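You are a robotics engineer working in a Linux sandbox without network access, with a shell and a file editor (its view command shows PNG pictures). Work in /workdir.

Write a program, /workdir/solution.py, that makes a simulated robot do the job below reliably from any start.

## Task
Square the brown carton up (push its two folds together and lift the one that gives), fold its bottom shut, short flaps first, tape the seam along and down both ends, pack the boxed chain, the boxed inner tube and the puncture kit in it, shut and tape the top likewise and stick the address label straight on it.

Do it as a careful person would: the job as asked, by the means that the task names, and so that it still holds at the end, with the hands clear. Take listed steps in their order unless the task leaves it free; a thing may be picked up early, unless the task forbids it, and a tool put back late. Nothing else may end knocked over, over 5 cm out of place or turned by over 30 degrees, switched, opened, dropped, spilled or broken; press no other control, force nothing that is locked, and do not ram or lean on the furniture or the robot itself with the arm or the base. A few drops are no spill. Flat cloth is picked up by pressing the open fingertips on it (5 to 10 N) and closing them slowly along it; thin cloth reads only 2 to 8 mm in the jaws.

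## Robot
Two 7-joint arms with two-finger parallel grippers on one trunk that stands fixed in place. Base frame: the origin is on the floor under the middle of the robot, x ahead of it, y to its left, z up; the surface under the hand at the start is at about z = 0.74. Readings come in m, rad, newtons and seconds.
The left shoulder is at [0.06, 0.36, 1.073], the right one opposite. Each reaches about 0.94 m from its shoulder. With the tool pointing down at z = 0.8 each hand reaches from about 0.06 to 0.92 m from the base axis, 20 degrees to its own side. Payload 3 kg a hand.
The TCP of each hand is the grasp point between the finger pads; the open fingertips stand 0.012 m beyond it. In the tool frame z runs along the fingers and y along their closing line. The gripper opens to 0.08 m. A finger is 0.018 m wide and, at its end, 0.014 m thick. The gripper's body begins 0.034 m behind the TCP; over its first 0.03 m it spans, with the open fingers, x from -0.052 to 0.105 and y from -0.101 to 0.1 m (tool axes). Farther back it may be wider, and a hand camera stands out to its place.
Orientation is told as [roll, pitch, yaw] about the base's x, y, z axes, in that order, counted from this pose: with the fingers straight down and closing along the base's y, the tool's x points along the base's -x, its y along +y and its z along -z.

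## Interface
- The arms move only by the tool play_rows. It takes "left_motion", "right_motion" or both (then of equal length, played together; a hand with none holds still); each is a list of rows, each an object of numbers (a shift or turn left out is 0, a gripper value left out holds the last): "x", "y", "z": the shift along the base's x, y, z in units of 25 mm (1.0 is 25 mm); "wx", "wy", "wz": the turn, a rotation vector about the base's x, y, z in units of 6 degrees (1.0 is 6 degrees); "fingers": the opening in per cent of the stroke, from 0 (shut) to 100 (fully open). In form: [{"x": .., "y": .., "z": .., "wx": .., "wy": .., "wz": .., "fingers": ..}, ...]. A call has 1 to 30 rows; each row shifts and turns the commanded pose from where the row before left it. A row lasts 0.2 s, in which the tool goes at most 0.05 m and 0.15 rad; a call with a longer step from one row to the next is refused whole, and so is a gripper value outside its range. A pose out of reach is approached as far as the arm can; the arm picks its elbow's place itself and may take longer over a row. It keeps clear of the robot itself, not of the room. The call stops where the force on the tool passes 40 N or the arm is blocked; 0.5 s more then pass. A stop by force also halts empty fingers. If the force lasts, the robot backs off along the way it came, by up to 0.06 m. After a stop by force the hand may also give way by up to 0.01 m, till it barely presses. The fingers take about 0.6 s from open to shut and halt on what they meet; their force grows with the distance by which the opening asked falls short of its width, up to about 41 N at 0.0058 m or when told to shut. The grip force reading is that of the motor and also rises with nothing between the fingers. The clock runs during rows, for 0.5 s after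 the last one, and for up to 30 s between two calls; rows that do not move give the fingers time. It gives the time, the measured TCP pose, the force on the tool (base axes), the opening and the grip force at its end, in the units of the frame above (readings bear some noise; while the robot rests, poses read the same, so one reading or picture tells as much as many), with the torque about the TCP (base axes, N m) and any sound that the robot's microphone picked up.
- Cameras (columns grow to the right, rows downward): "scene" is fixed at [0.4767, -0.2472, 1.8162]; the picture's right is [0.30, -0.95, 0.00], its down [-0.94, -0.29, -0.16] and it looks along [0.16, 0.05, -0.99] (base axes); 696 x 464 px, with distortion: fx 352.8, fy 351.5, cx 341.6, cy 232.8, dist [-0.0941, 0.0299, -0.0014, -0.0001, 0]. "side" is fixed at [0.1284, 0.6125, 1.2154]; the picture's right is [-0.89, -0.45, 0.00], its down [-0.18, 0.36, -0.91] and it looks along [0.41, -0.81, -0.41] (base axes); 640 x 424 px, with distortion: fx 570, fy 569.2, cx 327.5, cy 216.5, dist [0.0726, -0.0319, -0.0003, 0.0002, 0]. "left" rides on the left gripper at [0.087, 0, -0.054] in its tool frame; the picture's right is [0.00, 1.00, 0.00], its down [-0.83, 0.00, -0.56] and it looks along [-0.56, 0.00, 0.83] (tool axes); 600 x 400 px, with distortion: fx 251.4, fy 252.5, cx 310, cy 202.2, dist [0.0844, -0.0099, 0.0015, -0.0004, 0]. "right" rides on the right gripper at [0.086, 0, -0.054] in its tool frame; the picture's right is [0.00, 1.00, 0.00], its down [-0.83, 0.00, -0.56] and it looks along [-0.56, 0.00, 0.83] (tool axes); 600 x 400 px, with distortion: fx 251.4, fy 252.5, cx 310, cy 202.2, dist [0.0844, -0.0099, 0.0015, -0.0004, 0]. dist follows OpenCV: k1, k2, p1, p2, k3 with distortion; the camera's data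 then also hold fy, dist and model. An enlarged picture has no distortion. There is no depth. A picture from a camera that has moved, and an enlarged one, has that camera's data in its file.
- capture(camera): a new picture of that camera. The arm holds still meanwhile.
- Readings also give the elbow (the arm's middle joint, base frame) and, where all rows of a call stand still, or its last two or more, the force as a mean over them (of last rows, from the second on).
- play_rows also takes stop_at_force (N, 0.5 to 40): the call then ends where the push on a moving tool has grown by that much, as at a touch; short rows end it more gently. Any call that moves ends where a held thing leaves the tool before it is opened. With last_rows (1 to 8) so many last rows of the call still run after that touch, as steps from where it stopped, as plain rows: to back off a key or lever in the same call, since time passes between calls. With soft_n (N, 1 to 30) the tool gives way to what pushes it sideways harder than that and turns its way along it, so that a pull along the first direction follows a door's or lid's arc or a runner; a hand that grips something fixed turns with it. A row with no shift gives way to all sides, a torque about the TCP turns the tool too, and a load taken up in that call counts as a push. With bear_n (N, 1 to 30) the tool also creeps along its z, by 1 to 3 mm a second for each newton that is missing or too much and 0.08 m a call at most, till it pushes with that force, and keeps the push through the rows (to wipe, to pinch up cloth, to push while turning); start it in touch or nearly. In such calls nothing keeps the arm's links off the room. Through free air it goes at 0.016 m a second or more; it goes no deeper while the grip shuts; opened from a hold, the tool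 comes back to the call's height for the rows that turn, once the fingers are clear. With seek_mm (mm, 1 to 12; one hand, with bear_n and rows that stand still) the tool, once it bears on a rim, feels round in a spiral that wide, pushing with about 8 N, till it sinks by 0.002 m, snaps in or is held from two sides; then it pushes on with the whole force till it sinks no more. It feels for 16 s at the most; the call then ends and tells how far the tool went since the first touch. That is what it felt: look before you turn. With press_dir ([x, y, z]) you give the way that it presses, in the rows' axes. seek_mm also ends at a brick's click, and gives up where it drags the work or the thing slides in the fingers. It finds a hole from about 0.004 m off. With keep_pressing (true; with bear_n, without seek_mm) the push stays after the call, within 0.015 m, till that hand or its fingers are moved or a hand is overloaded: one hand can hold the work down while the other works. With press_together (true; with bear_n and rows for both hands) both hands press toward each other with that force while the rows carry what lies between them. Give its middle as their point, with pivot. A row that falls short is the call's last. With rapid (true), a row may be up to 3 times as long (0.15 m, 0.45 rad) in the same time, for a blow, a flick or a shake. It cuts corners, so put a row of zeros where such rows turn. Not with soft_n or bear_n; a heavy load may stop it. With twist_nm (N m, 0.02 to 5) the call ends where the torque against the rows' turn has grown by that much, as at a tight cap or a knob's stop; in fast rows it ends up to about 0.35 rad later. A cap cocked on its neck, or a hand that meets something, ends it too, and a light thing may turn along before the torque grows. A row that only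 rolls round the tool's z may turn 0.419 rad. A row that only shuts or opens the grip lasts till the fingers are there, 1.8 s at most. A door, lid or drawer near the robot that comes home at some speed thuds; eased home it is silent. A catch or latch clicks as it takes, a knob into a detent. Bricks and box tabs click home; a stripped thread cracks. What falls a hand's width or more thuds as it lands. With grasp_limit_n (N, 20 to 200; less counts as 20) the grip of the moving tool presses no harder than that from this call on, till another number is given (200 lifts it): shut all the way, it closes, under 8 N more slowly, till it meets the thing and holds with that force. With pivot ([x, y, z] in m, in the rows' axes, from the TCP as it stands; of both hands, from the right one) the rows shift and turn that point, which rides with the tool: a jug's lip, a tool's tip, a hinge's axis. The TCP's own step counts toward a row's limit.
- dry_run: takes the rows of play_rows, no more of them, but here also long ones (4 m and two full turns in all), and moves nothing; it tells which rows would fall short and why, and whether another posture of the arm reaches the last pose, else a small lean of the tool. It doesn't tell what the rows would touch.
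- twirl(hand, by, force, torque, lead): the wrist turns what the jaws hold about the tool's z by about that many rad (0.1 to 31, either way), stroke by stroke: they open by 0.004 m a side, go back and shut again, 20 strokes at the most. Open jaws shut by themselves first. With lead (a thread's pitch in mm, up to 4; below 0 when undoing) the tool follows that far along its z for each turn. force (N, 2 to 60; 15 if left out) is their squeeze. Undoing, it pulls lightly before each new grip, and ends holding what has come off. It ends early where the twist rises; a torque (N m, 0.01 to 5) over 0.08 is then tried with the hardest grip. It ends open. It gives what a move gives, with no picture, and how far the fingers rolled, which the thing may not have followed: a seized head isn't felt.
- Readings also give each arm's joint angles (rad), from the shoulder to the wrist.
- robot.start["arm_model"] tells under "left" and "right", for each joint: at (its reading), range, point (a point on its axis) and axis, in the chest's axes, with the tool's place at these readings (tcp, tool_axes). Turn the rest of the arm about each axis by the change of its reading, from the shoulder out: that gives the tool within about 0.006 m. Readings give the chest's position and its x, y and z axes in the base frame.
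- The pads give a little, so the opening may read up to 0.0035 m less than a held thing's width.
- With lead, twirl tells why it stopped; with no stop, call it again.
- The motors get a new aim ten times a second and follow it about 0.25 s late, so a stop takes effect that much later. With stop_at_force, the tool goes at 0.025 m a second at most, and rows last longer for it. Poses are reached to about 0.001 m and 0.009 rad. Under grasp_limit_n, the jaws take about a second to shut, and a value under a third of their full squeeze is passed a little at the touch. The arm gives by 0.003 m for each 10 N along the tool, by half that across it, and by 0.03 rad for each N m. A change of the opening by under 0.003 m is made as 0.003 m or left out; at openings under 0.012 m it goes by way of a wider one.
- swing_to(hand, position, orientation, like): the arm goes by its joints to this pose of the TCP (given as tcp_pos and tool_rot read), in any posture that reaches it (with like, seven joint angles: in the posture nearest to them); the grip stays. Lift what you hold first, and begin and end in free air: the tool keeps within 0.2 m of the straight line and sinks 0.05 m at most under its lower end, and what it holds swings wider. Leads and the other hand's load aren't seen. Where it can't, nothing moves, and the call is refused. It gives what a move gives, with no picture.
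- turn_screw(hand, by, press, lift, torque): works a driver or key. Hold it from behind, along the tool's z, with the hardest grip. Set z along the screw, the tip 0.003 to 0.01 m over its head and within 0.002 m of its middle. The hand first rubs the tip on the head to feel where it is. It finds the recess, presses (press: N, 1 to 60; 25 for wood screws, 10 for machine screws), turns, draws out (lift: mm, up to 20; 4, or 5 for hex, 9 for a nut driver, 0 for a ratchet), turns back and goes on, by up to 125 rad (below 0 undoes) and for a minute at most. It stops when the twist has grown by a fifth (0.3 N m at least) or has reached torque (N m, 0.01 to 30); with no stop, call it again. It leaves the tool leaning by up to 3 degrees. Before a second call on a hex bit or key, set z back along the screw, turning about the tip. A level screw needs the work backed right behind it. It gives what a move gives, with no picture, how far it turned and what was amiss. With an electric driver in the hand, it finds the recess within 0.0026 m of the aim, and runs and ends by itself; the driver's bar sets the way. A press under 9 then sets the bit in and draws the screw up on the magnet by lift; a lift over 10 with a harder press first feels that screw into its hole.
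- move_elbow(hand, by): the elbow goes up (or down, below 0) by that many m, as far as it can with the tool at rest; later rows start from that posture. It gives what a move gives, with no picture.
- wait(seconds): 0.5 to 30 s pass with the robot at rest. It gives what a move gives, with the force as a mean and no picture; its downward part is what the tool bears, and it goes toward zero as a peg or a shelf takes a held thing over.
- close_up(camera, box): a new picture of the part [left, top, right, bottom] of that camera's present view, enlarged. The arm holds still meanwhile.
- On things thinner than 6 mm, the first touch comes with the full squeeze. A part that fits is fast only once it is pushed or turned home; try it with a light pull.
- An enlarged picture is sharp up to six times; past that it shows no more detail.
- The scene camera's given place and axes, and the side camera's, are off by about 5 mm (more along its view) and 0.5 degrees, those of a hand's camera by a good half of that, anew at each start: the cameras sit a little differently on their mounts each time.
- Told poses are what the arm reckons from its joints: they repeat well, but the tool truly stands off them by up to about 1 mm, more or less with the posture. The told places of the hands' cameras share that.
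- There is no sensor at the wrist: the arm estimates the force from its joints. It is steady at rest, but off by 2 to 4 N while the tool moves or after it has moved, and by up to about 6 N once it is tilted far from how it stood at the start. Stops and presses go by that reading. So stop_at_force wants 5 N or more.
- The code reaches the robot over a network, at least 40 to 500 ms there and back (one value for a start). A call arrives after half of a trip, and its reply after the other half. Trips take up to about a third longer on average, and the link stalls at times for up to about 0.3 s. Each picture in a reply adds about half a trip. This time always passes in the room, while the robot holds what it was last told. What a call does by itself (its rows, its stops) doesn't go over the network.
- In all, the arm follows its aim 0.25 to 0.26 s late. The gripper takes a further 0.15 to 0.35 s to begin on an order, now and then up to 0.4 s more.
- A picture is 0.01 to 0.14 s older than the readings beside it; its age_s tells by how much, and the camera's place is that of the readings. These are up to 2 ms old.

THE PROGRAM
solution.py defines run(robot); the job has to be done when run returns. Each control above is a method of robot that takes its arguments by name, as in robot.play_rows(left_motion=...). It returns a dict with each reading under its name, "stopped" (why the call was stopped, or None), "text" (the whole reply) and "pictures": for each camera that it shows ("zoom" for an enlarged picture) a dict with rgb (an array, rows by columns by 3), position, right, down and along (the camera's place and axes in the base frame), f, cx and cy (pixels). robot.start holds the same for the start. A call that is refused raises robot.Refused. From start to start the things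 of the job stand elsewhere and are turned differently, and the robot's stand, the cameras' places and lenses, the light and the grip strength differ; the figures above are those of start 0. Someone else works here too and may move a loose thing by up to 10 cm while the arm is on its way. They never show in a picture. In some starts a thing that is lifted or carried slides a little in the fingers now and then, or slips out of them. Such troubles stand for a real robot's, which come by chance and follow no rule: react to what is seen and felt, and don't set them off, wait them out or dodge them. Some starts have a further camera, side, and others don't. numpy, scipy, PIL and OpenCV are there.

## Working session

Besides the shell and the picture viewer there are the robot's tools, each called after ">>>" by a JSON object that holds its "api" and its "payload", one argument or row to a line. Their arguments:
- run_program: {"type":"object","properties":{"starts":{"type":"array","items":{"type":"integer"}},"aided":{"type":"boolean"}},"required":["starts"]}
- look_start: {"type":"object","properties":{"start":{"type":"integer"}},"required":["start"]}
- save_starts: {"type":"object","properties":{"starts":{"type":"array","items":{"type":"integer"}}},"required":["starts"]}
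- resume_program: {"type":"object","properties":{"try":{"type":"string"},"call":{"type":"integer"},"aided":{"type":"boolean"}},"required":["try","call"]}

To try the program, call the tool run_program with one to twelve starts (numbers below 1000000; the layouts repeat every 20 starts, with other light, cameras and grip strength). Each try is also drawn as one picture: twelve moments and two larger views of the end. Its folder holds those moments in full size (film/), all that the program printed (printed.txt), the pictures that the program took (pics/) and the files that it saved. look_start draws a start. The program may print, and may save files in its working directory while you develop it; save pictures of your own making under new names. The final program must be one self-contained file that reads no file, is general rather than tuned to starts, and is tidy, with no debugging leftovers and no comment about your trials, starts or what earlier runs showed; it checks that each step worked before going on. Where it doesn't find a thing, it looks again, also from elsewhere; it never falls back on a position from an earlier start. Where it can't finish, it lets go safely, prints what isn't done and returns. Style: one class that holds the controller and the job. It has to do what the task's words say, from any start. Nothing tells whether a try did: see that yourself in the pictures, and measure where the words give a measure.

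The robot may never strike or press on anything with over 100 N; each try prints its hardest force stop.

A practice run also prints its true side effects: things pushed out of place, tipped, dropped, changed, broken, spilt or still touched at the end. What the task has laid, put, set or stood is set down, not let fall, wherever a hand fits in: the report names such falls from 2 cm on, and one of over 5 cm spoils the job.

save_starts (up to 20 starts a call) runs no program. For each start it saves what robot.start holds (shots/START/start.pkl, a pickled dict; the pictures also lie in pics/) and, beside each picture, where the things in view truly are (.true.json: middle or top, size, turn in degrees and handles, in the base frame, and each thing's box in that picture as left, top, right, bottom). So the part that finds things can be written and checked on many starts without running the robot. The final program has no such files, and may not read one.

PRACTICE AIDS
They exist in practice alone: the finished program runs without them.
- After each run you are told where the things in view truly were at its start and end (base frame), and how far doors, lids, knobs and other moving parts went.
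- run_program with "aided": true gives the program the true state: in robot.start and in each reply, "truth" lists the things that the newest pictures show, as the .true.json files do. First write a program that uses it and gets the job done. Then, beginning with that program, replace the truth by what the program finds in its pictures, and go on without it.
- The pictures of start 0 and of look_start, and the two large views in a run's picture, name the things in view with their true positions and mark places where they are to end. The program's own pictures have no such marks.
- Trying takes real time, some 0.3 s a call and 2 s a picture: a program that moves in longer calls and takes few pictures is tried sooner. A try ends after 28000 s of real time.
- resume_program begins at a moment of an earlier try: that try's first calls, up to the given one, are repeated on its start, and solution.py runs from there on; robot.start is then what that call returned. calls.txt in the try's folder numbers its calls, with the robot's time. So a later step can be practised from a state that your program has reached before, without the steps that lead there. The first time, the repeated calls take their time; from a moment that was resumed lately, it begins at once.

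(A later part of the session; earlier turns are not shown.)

```bash
cd /workdir && cat src/e_job.py
```

```text
    # ------------------------------------------------------------------- looking

    def photos(self, hands=SIDE):
        return [self.develop(hand, self.call("capture", camera=hand)["pictures"][hand]) for hand in hands]

    def watch(self, turn=0):
        """Pictures of the carton from its two sides."""
        target = origin(self.place) + Z * CEILING[self.stance] / 2.2
        self.travel(both(lambda s: lookout(target, 25 + turn + 90 * s)), slack=0.1)
        return self.photos()

    def match_carton(self, views, stance, guess, angles, free, reach):
        """Fit the carton's place and the free ones of its angles; gives place, angles and quality."""
        def quality(index, value):
            trial = np.where(np.arange(5) == index, value, angles)
            return self.score(views, shape(carton_boxes(stance, trial)), place[None], 0.001, others)[0]

        others, angles = self.obstacles(), angles.copy()
        place, best = self.fit(views, shape(carton_boxes(stance, angles)), guess, reach, 5 + 170 * reach, others)
        for spans in ((45, 45, 45, 45, 24), (6, 6, 6, 6, 3))[:2 * bool(free)]:
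            for index in free:
                values = angles[index] + np.linspace(-1, 1, 7 + spans[index] // 3) * spans[index]
                angles[index] = max(values, key=lambda v: quality(index, v) - 0.0002 * abs(v - angles[index]))
            place, best = self.fit(views, shape(carton_boxes(stance, angles)), place, 0.005, 2, others)
        return place, angles, best

    def find_carton(self, *free):
        """Measure the carton, which may also be as it formerly was. free are the angles that may have changed."""
        states = [(self.stance, self.place, self.angles)] + [self.former] * bool(self.former)
        for turn in (0, -35, 30):
            views, fits = self.watch(turn), []
            for reach in (0.018, 0.13):
                fits += [(state[0], *self.match_carton(views, *state, free, reach)) for state in states]
                stance, place, angles, quality = max(fits, key=lambda fit: fit[3])
                if quality > 1.3 * CARTON_FIT and (abs(place - self.place) < (0.009, 0.009, 4)).all():
                    break
            if quality > CARTON_FIT:
                self.stance, self.place, self.angles, self.former = stance, place, angles, None
                return views
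        raise Failure("the carton is not to be seen")

    def expect(self, stance, place, angles):
        """Note how the carton should be after the next move; the next look decides whether it is."""
        self.former = self.stance, self.place, self.angles
        self.stance, self.place, self.angles = stance, place, vec(*angles)

    def locate(self, name, hand):
        """Find a thing from where the hand is, or else from elsewhere; tells whether it has moved."""
        before = self.things[name]
        for bearing in (None, 180, 180 + 70 * -SIDE[hand]):
            if bearing is not None:
                self.travel({hand: lookout(origin(before), bearing, 0.12, 0.34)}, slack=0.1)
            place = self.recognise(name, self.photos([hand]), before)
            if place is not None:
                self.things[name] = place
                return bearing is not None or apart(place, before) > 0.015
        raise Failure(f"the {name} is not to be seen")

    def stays(self, name, place, hands):
        """Whether the hands, from where they are, still see a thing in its place."""
        seen = self.recognise(name, self.photos(hands), place)
        return seen is not None and apart(seen, place) < 0.009

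    def survey(self, attempt):
        """Look over the table, check the cameras against each other and find all the things."""
        def viewpoint(x, y, z, yaw, tilt):
            def pose(s):
                axes = down(-s * yaw) @ rot(Y, tilt)
                return vec(x - 0.04 * attempt, s * (y + 0.04 * attempt) - 0.13, z) - axes @ CAMERA, axes, STROKE
            return both(pose)

        views = []
        for spot in ((0.60, 0.29, 1.15, 0, 34), (0.64, 0.36, 1.10, 80, 34), (0.73, 0.29, 1.12, 150, 15), (0.56, 0.36, 1.05, 90, 0)):
            self.travel(viewpoint(*spot), slack=0.1)
            views += self.photos()
        if not self.calibrate(views):
            raise Failure("the pictures have too little in common")
        self.read_table(views)
        self.things = {}
        for name in (KIT, TUBE, CHAIN, TRAY_NAME, GUN, LABEL_NAME, FLAT):
            goods = [self.things[n] for n in GOODS if n in self.things]
            hint = vec(self.edge + 0.2, {GUN: -0.5, LABEL_NAME: -0.3, FLAT: -0.15}.get(name, 0.2), -90 * (name == GUN))
            place = self.recognise(name, views, np.mean(goods, 0) if goods and name in (*GOODS, TRAY_NAME) else hint)
            if place is None:
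                raise Failure(f"the {name} is not to be seen")
            self.things[name] = place
        self.place, self.gun_home = self.things.pop(FLAT), self.things[GUN]

    # ----------------------------------------------------------- moving the carton

    def bring(self, goal, hands, **options):
        """Move hands that have hold of the carton so that it comes to another place."""
        hold = {hand: (*seen_from(self.place, self.aim[hand]), None) for hand in hands}
        path = [key_at(place, hold) for place in np.linspace(self.place, goal, 7)]
        self.move(path[:1] * 3 * ("bear_n" in options) + path[1:], **options)
        self.place = vec(*goal)

    def drag(self, goal):
        """Slide the flat carton under the fingertips; where only one hand reaches it, without turning it."""
        key, aside = dragging(0.115), {}
        if self.joint_margin([key], BESIDE, self.place[None])[0] < 0.05:
            hand = "left" if self.place[1] > 0 else "right"
            key, aside, goal = {hand: dragging(0)[hand]}, parked(other(hand)), vec(*goal[:2], self.place[2])
        self.travel(key_at(self.place, raised(key, 0.018)) | aside)
        self.move([key], self.place, 0.006)
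        self.bring(goal, key, speed=0.008, turn=0.04, bear_n=7)

    def pinch_and_carry(self, goal, key):
        """Carry the open carton by its upright flaps."""
        self.travel(key_at(self.place, raised(key, 0.045)) | ({} if "left" in key else parked("left")))
        self.gently([key], self.place)
        self.grip(key, 0)
        if any(abs(self.gap(hand) - BOARD) > 0.003 for hand in key):
            raise Failure("a flap was missed")
        self.step({hand: Z * 0.008 for hand in key})
        self.bring(goal, key, speed=0.015)
        self.step({hand: Z * -0.0075 for hand in key}, speed=0.004)
        self.grip(key, 0.04)

    def squeeze(self, path):
        """Close both hands on the carton and make sure that they bear on it."""
        before = self.force("left") - self.force("right")
        self.move(path, self.place, 0.005)
        if (self.force("left") - self.force("right") - before) @ rot(Z, self.place[2]) @ Y < 6:
            raise Failure("the hands found no hold on the carton")

    def clamp_and_carry(self, goal):
        """Carry the carton between the fingertips of both hands."""
        def key(spare, lift=0.0):
            return clamping(Z * (HINGE[self.stance] - 0.02 + lift), (WIDTH + BOARD) / 2 + spare, 22, -5)

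        self.travel(key(0.02, 0.04), self.place)
        self.gently([key(0.02)], self.place)
        self.squeeze([key(-0.005)])
        self.move([key(-0.005, 0.01)], self.place, 0.006)
        self.bring(goal, SIDE, speed=0.015, turn=0.06)
        self.move([key(-0.005), key(0.025)], self.place, 0.005)

    def carry(self, goal):
        """Take the carton elsewhere in the way that its state allows, and look where it has come to be."""
        if self.stance == FLAT:
            self.drag(goal)
            return self.find_flat()
        if self.stance == "upright" and max(self.angles[:2]) < 20:
            self.pinch_and_carry(goal, pinching_ends(0.04))
        elif self.stance == "inverted" and max(self.angles[2:4]) < 20:
            side = 1 if self.place[2] < -50 else -1
            self.pinch_and_carry(goal - (0, 0, 180 * (side > 0)),
                                 {"right": (vec(0, side * WIDTH / 2, 0.228), down(90 + 90 * side), 0.04)})
            self.place[2] = wrap(self.place[2], 0, 180)
        else:
            self.clamp_and_carry(goal)
        self.find_carton()

    def make_room(self, *jobs):
        """Move the carton if its place does not suit the next piece of work; gives the best way to do that work."""
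        for _ in range(4):
            rating = self.rate(jobs[0], self.place[None])[0] if abs(self.place[2]) < 50 else -9
            if rating > 0.15:
                break
            goal = self.best_place(jobs)
            if self.rate(jobs[0], goal[None])[0] < rating + 0.2:
                break
            self.carry(goal)
        if self.rate(jobs[0], self.place[None])[0] < -0.4:
            raise Failure("there is no room to work")
        return self.best_way(jobs[0])

    def best_way(self, job):
        return max(job, key=lambda way: self.rate(job[way], self.place[None])[0]) if isinstance(job, dict) else None

    def tumble(self, paths, stance, shift=0.0, spin=0.0):
        """Turn the carton by a quarter between both hands."""
        approach, squeeze, turn, land, release = paths
        if self.stance == stance:
            return
        place = self.place
        self.travel(approach[0], place)
        self.move(approach[1:], place)
        self.squeeze(squeeze)
        self.expect(stance, shifted(place, shift, 0, spin), (90 * (stance == "on end"),) * 4 + (0,))
        self.move(turn, place, 0.015, 0.08)
        self.move(land, place, 0.004)
        self.move(release, place, 0.008)
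        self.find_carton(4)
        if self.stance != stance:
            raise Failure("the carton did not turn")

    # ------------------------------------------------------------------- the job

    def find_flat(self):
        for height in (0.15, 0.26):
            self.travel(raised(at_folds(0.15, -0.15), height), self.place, slack=0.1)
            place = self.recognise(FLAT, self.photos(), self.place)
            if place is not None:
                self.place = place
                return
        raise Failure("the flat carton is not to be seen")

    def square_up(self, attempt):
        """Push the two folds together, lift the one that gives, and bend the walls past square."""
        fold = FOLDS / 2
        if distance(spread(self.place[None], SHAPES[FLAT].points), [placed(self.things[GUN], b) for b in SOLIDS[GUN]]).min() < 0.04:
            self.take_gun(0.012)
            self.put_down("right", self.gun_home - (0, 0.06, 0))
        beside = at_folds(fold + 0.007, -fold - 0.007)
        for last_look in (False, True):
            self.find_flat()
            self.make_room(self.squaring_ways())
            self.travel(raised(beside, 0.04), self.place)
            if last_look or self.stays(FLAT, self.place, SIDE):
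                break
        self.gently([beside], self.place)
        self.move([at_folds(fold - 0.001, -fold - 0.007)], self.place, 0.004)
        if not self.move([{"right": at_folds(0, 0.015 - fold)["right"]}], self.place, 0.002, stop_at_force=8):
            raise Failure("the folds were not between the hands")
        left, right = ((p + axes @ vec(-0.009, 0, 0.012))[1] for p, axes in (seen_from(self.place, self.pose(hand)) for hand in SIDE))
        start, bend, ease = squaring(left, left - right)
        self.move(start + bend, self.place, 0.01, 0.06)
        self.pause(4)
        self.move(ease, self.place, 0.01, 0.06)
        self.place, self.stance, self.angles = shifted(self.place, 0, left - fold - 0.025), "lying", vec(0, 0, 0, 0, -9)
        self.find_carton(4)
        if abs(self.angles[4]) > 25:
            raise Failure("the carton did not stay open")

    def stand_up(self, attempt):
        self.tumble(standing_up(self.best_way(self.standing_ways()), self.angles[4]), "inverted", spin=-90)

    def fold_short_flaps(self, attempt):
        """Bend the short flaps well in, so that they stay near the level."""
        bottom = self.stance == "inverted"
        if not bottom:
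            self.make_room(*self.closing_jobs())
        fold = functools.partial(short_fold, self.stance, across=self.place[2] < -50)
        arc = [(0, 0.05), (15, 0.05), (30, 0.05), (45, 0.04), (60, 0.04), (75, 0.032), (90, 0.032), (105, 0.032), (120, 0.032),
               (135, 0.036)] + [(144, 0.039), (153, 0.04)] * bottom
        self.travel(fold(0, 0.1, 0.012), self.place)
        self.move([fold(0, 0.05, 0.012)] + [fold(a, r) for a, r in arc], self.place)
        self.pause(9)
        self.move([fold(a, 0.03, 0.005) for a in range(arc[-1][0] - 15, 59, -15)], self.place)
        self.angles[:2] = 92 if bottom else 80
        self.find_carton(0, 1)
        if min(self.angles[:2]) < (83 if bottom else 65):
            raise Failure("the short flaps did not stay in")

    def set_long_flaps(self, arc):
        """Press the long flaps shut, so that they stay half way."""
        self.move([long_fold(self.stance, a, r) for a, r in arc], self.place)
        self.pause(9)
        self.move([long_fold(self.stance, a, 0.05, 0.005) for a in (75, 60, 45, 30)], self.place)
        self.angles[:4] = (92, 92, 51, 51) if self.stance == "inverted" else (88, 88, 37, 37)
        self.find_carton(2, 3)
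        if min(self.angles[2:4]) < 27:
            raise Failure("the long flaps did not stay in")

    def fold_long_bottom_flaps(self, attempt):
        self.make_room(self.taping_job("inverted"), self.turning_job())
        self.travel(long_fold("inverted", 0, 0.11, 0.02), self.place)
        self.move([long_fold("inverted", 0, 0.055, 0.015)], self.place)
        self.set_long_flaps([(0, 0.055), (15, 0.055), (30, 0.052), (45, 0.052), (60, 0.05), (75, 0.05), (85, 0.05), (92, 0.05)])

    def fold_long_top_flaps(self, attempt):
        """The right hand holds the short flaps down till the left long flap lies over them."""
        def hold(height):
            return {"right": holding(0, -0.05, height, flank(-1, 18))}

        left, right = scooping("left"), scooping("right")
        self.travel(left[0] | hold(0.17), self.place)
        self.move([left[1] | hold(0.12), left[2] | hold(0.089)] + left[3:], self.place)
        self.move([hold(0.16)] + right[:2], self.place, 0.025)
        self.move(right[2:], self.place)
        self.set_long_flaps([(75, 0.05), (85, 0.05), (93, 0.05)])

    def take(self, name, key, width, limit, lift=0.04):
        """Pick a thing up, unless it is seen to have been moved while the hand came down; tells whether it did."""
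        (hand, (position, axes, _)), = key.items()
        for last_look in (False, True):
            self.move([raised(key, 0.15)], self.things[name], 0.03)
            if self.locate(name, hand):
                return False
            self.move([raised(key, 0.035)], self.things[name], 0.025)
            if last_look or self.stays(name, self.things[name], [hand]):
< truncated lines 284-332 >
...ax(1) + 40, reddening.argmin(1) + 40):
            slope, offset = siegelslopes(columns, rows)
            edges.append(vec(-1, slope, offset))
            misfit = max(misfit, np.median(abs(slope * rows + offset - columns)))
        way = self.pose("right")[1].T @ view.axes @ np.linalg.solve(view.lens, np.cross(*edges))
        sag = math.degrees(math.atan(-way[2] / way[0]))
        self.quality = sag, misfit
        if misfit > 4 or not -8 < sag < GUN_SAG:
            sag = otherwise
        elif -3 < sag < 1.5:                           # no more than the picture's noise
            sag = 0.0
        self.load["right"] = GUN, (GUN_GRIP, gun_hold(sag))
        return sag

    def roller_lag(self):
        """How far the gun's roller stays behind where it was sent, along the carton's axes."""
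        _, (grip, hold) = self.load["right"]
        there, sent = (p + axes @ hold.T @ (GUN_ROLLER - grip) for p, axes in (self.pose("right"), self.aim["right"]))
        return (there - sent) @ rot(Z, self.place[2])

    def feel_far_wall(self, path):
        """Touch the far end with the roller; gives the carton's place as felt."""
        place = self.place
        self.move(path[:2], place, 0.02)
        for _ in range(4):
            self.move(path[2:], place, 0.005)
            lag = self.roller_lag()[0]
            place = shifted(place, max(lag, 0) - 0.005)
            if lag > 0.002:
                return place
        raise Failure("the gun found no wall")

    def round_near_edge(self, path, place):
        """Bring the roller round the near edge, farther out if it hangs on it; gives the carton's place as felt."""
        for _ in range(3):
            self.move(path, place, 0.006, 0.06)
            if self.roller_lag()[2] < 0.002:
                return place
            place = shifted(place, -0.006)
        raise Failure("the gun hangs on the near edge")

    def run_tape(self, attempt):
        """Run the tape up the far end, along the seam and down the near end, while the left hand holds the flaps."""
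        def bridge(height, opening=None, aside=(0, 0)):
            return {"left": holding(aside[0] - 0.06, aside[1], top + height, rot(Y, -30) @ down(0), opening)}

        def steady(y, height):
            return {"left": holding(0, y, top + height, flank(1, 40))}

        stance, top = self.stance, HINGE[self.stance] + BOARD / 2
        self.make_room(self.taping_job(stance), self.turning_job() if stance == "inverted" else self.labelling_job())
        self.travel(key_at(self.place, bridge(0.08, STROKE)) | parked("right"))
        self.move([bridge(0.03, STROKE), bridge(-0.005, 0.062)], self.place, 0.008)
        self.take_gun(0.04)
        self.travel(taping(stance).far_end[0], self.place, top + 0.02, 0.025)

        sag = self.measure_sag(GUN_SAG)
        twist = np.interp(self.now["right_gripper_force"], (16, 20, 30), (22, 17, 8)) + 2 * attempt
        slide = 0.0004 * (twist - 3)
        place = self.feel_far_wall(taping(stance, sag).far_end)
        self.move(taping(stance, sag, twist).rise, place, 0.005, 0.06)
        place = shifted(place, -0.002)
        self.move(taping(stance, sag, twist, slide).corner, place, 0.005, 0.06)
        sag = self.measure_sag(sag)
        self.move(taping(stance, sag, twist, slide).landing, place, 0.005, 0.06)
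        slide += np.clip(self.roller_lag()[2] - 0.004, -0.005, 0.01)

        paths = taping(stance, sag, twist, slide)
        self.expect(stance, self.place, (90, 90, 90, 90, self.angles[4]))
        self.move(paths.first_half, place, 0.009)
        self.move([bridge(0.03)], place, 0.01)
        self.move([bridge(0.06, aside=(-0.03, 0.17)), steady(0.17, 0.05), steady(0.06, 0.02)], place, 0.035, 0.14)
        self.move([steady(0.06, -0.006)], place, 0.006)
        self.move(paths.second_half, place, 0.012, 0.09)
        place = self.round_near_edge(paths.rounding, place)
        self.move(paths.descent, place, 0.005, 0.06)

        cuts = self.cuts
        for keys in (paths.cut[:2], *([key] for key in paths.cut[2:])):
            if self.cuts == cuts:
                self.move(keys, place, 0.006, 0.06)
        self.move(paths.away, place, 0.02)
        self.move([steady(0.06, 0.03), steady(0.2, 0.13)], place, 0.025)
        self.put_down("right", self.gun_home)

    def is_taped(self):
        return self.tape_is_whole(self.find_carton() + self.look_at_ends())

    def tape(self, attempt):
        if not (attempt and self.is_taped()):
            self.run_tape(attempt)
            if not self.is_taped():
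                raise Failure("the tape does not cover the seam and both ends")
        self.angles[:4] = 90

    def look_at_ends(self):
        middle, along = origin(self.place) + Z * (HINGE[self.stance] - 0.02), rot(Z, self.place[2]) @ X * LENGTH / 2
        self.travel({"left": lookout(middle - along, 145, 0.18, 0.22), "right": lookout(middle + along, -55, 0.16, 0.17)}, slack=0.1)
        return self.photos()

    def band_contrast(self, view, line):
        """For each point of a line on the carton, how much the colour there differs from that on both sides of it."""
        points = line[:, None] + np.outer(np.linspace(-0.06, 0.06, 61), Y)
        rgb, seen = self.sample(view, spread(self.place[None], points.reshape(-1, 3)).reshape(points.shape))
        warmth = cv2.blur(np.log((rgb[..., 0] + 8.0) / (rgb[..., 2] + 8.0)), (3, 1))
        shifts = [(np.minimum(abs(warmth[:, i - 6] - warmth[:, i - 18]), abs(warmth[:, i + 6] - warmth[:, i + 18]))
                   * seen[:, i - 18:i + 19].all(1)) for i in range(20, 41)]
        return max(shifts, key=np.sum)

    def tape_is_whole(self, views):
        """Whether the tape shows all along the seam and well down both ends; the last two views are of the ends."""
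        top, end = HINGE[self.stance] + BOARD / 2, (LENGTH + BOARD) / 2
        seam = np.array([(x, 0, top) for x in np.linspace(-0.095, 0.095, 20)])
        tails = [self.band_contrast(view, np.array([(s * end, 0, top - z) for z in (0.018, 0.024, 0.03)]))
                 for s, view in zip((-1, 1), views[-2:])]
        contrast = np.concatenate([np.max([self.band_contrast(view, seam) for view in views], axis=0), *tails])
        self.contrast = contrast
        return contrast.min() > 0.15

    def turn_onto_end(self, attempt):
        if self.stance == "inverted":
            self.make_room(self.turning_job())
        self.tumble(turning_over()[0], "on end")

    def turn_upright(self, attempt):
        self.tumble(turning_over()[1], "upright", 0.03)

    def closing_jobs(self):
        """The work after packing; folding the first long flap may push the carton aside."""
        return self.shutting_job(), self.taping_job("upright"), self.labelling_job(), self.labelling_job(-0.015)

    def packing_jobs(self):
        return (*(self.packing_ways(name) for name in GOODS if name in self.things), *self.closing_jobs())

    def splay(self, attempt):
        """Bend the long top flaps outward, so that a hand fits into the carton."""
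        self.make_room(self.splaying_job(), *self.packing_jobs())
        out, back = splaying()
        self.travel(out[0], self.place)
        self.move(out[1:], self.place)
        self.pause(9)
        self.move(back, self.place)
        self.angles[2:4] = -79
        self.find_carton(2, 3)
        if max(self.angles[2:4]) > -66:
            raise Failure("the long flaps did not stay out")

    def is_packed(self, name):
        """Whether a thing is to be seen in the carton, on its floor or on another thing."""
        views = self.find_carton()
        walls = [placed(self.place, box) for box in carton_boxes(self.stance, self.angles)]
        for reach, floor, x in itertools.product((0.025, 0.06), (0.006, 0.05), (0, -0.06)):
            thing = shape(goods_boxes(name, floor), colour=SHAPES[name].colour)
            place, quality = self.fit(views, thing, shifted(self.place, x, 0, 90), reach, 600 * reach, walls)
            if quality > 0.36 and (abs(seen_from(self.place, (origin(place), EYE))[0]) < (0.1, 0.04, 1)).all():
                return True
        return False

    def pack(self, name, attempt):
        if not (attempt and self.is_packed(name)):
            self.put_in(name)
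            if not self.is_packed(name):
                raise Failure(f"the {name} is not in the carton")
        del self.things[name]

    def put_in(self, name):
        for _ in range(4):
            hand, yaw = self.make_room(*self.packing_jobs())
            grasp, goal = grasping(name, hand, yaw), lowering(name, hand)
            self.travel(key_at(self.things[name], raised(grasp, 0.15)) | parked(other(hand)))
            if self.take(name, grasp, GOODS[name][1], 25):
                break
        else:
            raise Failure(f"the {name} does not stay in its place")
        self.travel(raised(goal, 0.08), self.place, speed=0.035)
        self.move([raised(goal, 0.025)], self.place, 0.015)
        self.move([goal], self.place, 0.005, stop_at_force=9)
        self.grip([hand], GOODS[name][1] + 0.009)
        del self.load[hand]
        self.step({hand: Z * 0.04}, speed=0.01)
        if name == KIT:
            self.push_kit_aside(hand)

    def push_kit_aside(self, hand):
        """Open the fingers in the middle of the carton, which clears it for the other things."""
        key = {hand: (vec(0.001, 0, 0.033), lowering(CHAIN, hand)[hand][1], 0)}
        self.travel(raised(key, 0.03), self.place)
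        self.gently([key], self.place)
        for opening in (0.04, 0.055, 0.072, 0.05):
            self.grip([hand], opening)

    def lay_label(self):
        """Peel the label off the feeder and lay it on the carton."""
        top, peel = HINGE["upright"] + BOARD / 2, peeling()
        self.make_room(self.labelling_job())
        self.travel({"right": lookout(origin(self.things[LABEL_NAME]) + Z * LABEL_HEIGHT, 200, 0.08, 0.22)} | parked("left"),
                    ceiling=0.13, slack=0.1)
        self.locate(LABEL_NAME, "right")
        self.swing("right", placed(self.things[LABEL_NAME], raised(peel[0], 0.16)["right"]), WITH_LABEL)
        self.move(peel[:1], self.things[LABEL_NAME], 0.025)
        self.move(peel[1:], self.things[LABEL_NAME], 0.006)
        self.grip(["right"], 0)
        self.move([{"right": (peel[-1]["right"][0] + shift, peel[-1]["right"][1], None)}
                   for shift in (Z * 0.02, vec(0.01, 0, 0.06), vec(0.01, 0, 0.13))], self.things[LABEL_NAME], 0.008)
        lay = laying(top)
        self.move(lay[:1], self.place, 0.025)
        self.move(lay[1:], self.place, 0.005)
        self.grip(["right"], 0.012)
        position, axes, _ = lay[-1]["right"]
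        self.move([{"right": (position + shift, axes, None)} for shift in (vec(-0.015, 0, 0.001), vec(-0.04, 0, 0.003))], self.place, 0.005)
        self.step({"right": Z * 0.17}, speed=0.03)
        self.swing("right", placed(self.place, (vec(0, -0.1, 0.28), down(60))), BESIDE)

    def find_label(self):
        """The label's place on the carton, or None."""
        views, thing = self.find_carton(), shape(label_boxes(HINGE["upright"] + BOARD / 2), colour=SHAPES[LABEL_NAME].colour)
        label, quality = self.fit(views, thing, shifted(self.place, -0.007, -0.036), 0.04, 15)
        return label if quality > 0.3 else None

    def stick_label(self, attempt):
        top, label = HINGE["upright"] + BOARD / 2, self.find_label() if attempt else None
        if label is None:
            self.lay_label()
            label = self.find_label()
        if label is None:
            raise Failure("the label does not lie on the carton")
        dabs = [{"right": (vec(x, 0, top + z), down(0), 0.03)} for x in (0.04, 0, -0.04) for z in (0.022, 0.0095, 0.0095, 0.022)]
        self.travel(key_at(label, dabs[0]) | parked("left"), ceiling=0.13)
        self.move(dabs[1:], label, 0.006)
        label = self.find_label()
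        if label is None or abs(wrap(label[2] - self.place[2], 0, 180)) > 8:
            raise Failure("the label is not straight on the carton")
        self.travel(parked("left") | parked("right"))

    def let_go(self):
        """Put down what the hands hold and take them clear of the work."""
        anyhow = functools.partial(contextlib.suppress, Failure, self.robot.Refused)
        self.aim = {hand: self.pose(hand) for hand in SIDE}
        for hand in SIDE:
            for _ in range(3):
                if hand in self.load and self.gap(hand) > 0.01:
                    with anyhow():
                        self.put_down(hand, self.things[self.load[hand][0]])
            if self.load.pop(hand, None) or self.gap(hand) < 0.03:
                self.grip([hand], min(STROKE, self.gap(hand) + 0.025))
        for _ in range(3):
            with anyhow():
                self.step({hand: self.pose(hand)[1] @ vec(0.01, 0, -0.015) + Z * 0.01 for hand in SIDE}, slack=0.1)
                return self.travel(parked("left") | parked("right"), ceiling=CEILING["inverted"], slack=0.1)

    def steps(self):
        return [("find the things", self.survey),
                ("square the carton up", self.square_up),
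                ("stand it on its top", self.stand_up),
                ("fold the short bottom flaps", self.fold_short_flaps),
                ("fold the long bottom flaps", self.fold_long_bottom_flaps),
                ("tape the bottom", self.tape),
                ("turn it onto its end", self.turn_onto_end),
                ("turn it upright", self.turn_upright),
                ("open the top", self.splay),
                *((f"pack the {name}", functools.partial(self.pack, name)) for name in GOODS),
                ("fold the short top flaps", self.fold_short_flaps),
                ("fold the long top flaps", self.fold_long_top_flaps),
                ("tape the top", self.tape),
                ("put the tape gun back", self.return_gun),
                ("stick the label on", self.stick_label)]

    def perform(self, step):
        """Do a step; after a failure, take the hands clear, look again and try anew."""
        for attempt in range(3):
            try:
                return step(attempt)
            except (Failure, self.robot.Refused):
                self.let_go()
                if attempt == 2:
                    raise
                if self.stance in HINGE and not self.former and min(self.angles[2:4]) < 90:
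                    self.find_carton(0, 1, 2, 3)
                elif self.stance != FLAT:
                    self.find_carton()

    def run(self):
        steps = self.steps()
        for number, (_, step) in enumerate(steps):
            try:
                self.perform(step)
            except (Failure, self.robot.Refused) as trouble:
                print(f"Stopped, since {trouble}. Not done: " + "; ".join(what for what, _ in steps[number:]) + ".")
                return
        print("The carton is packed, taped and labelled.")


def run(robot):
    CartonPacker(robot).run()
```

```bash
cd /workdir && sed -n 276,336p src/e_job.py
```

```text
        """Pick a thing up, unless it is seen to have been moved while the hand came down; tells whether it did."""
        (hand, (position, axes, _)), = key.items()
        for last_look in (False, True):
            self.move([raised(key, 0.15)], self.things[name], 0.03)
            if self.locate(name, hand):
                return False
            self.move([raised(key, 0.035)], self.things[name], 0.025)
            if last_look or self.stays(name, self.things[name], [hand]):
                break
        self.gently([key], self.things[name])
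        self.grip([hand], 0, limit)
        if abs(self.gap(hand) - width + 0.001) > 0.005:
            raise Failure(f"the {name} was missed")
        self.load[hand] = name, (position, axes)
        self.step({hand: Z * lift})
        return True

    def take_gun(self, lift):
        grasp = {"right": (GUN_GRIP, down(0), 0.05)}
        for _ in range(4):
            self.travel(raised(grasp, 0.15), self.things[GUN])
            if self.take(GUN, grasp, 0.023, 30, lift):
                return
        raise Failure("the tape gun does not stay in its place")

    def put_down(self, hand, place):
        """Set down what a hand holds."""
        name, (position, axes) = self.load[hand]
        key, self.things[name] = {hand: (position, axes, None)}, place
        if np.linalg.norm(self.pose(hand)[0] - placed(place, key[hand])[0]) > 0.11:
            self.travel(raised(key, 0.03), place, speed=0.035)
        self.move([raised(key, 0.012)], place)
        self.move([raised(key, -0.006)], place, 0.004, stop_at_force=6)
        self.grip([hand], self.gap(hand) + 0.02)
        del self.load[hand]
        self.step({hand: Z * 0.06}, speed=0.025)

    def return_gun(self, attempt):
        """See that the gun lies in its old place, and put it there if not."""
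        for _ in range(3):
            self.travel({"right": (GUN_GRIP + Z * 0.15, down(0), 0.05)}, self.things[GUN])
            self.locate(GUN, "right")
            if apart(self.things[GUN], self.gun_home) < 0.03:
                return
            self.take_gun(0.015)
            self.put_down("right", self.gun_home)
        raise Failure("the tape gun is not back in its place")

    def measure_sag(self, otherwise):
        """See how far the gun has turned in the jaws, from where the edges of its handle meet in the picture."""
        if abs(self.gap("right") - 0.022) > 0.006:
            raise Failure("the tape gun has slipped")
        view, = self.photos(["right"])
        rows, edges, misfit = np.arange(20, 240, 4), [], 0.0
        light = np.log(cv2.GaussianBlur(view.rgb, (0, 0), 1.5)[rows] + 12.0)
        reddening = np.gradient(light[..., 0] - light[..., 1], axis=1)[:, 40:-40]
        for columns in (reddening.argmax(1) + 40, reddening.argmin(1) + 40):
            slope, offset = siegelslopes(columns, rows)
            edges.append(vec(-1, slope, offset))
            misfit = max(misfit, np.median(abs(slope * rows + offset - columns)))
        way = self.pose("right")[1].T @ view.axes @ np.linalg.solve(view.lens, np.cross(*edges))
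```

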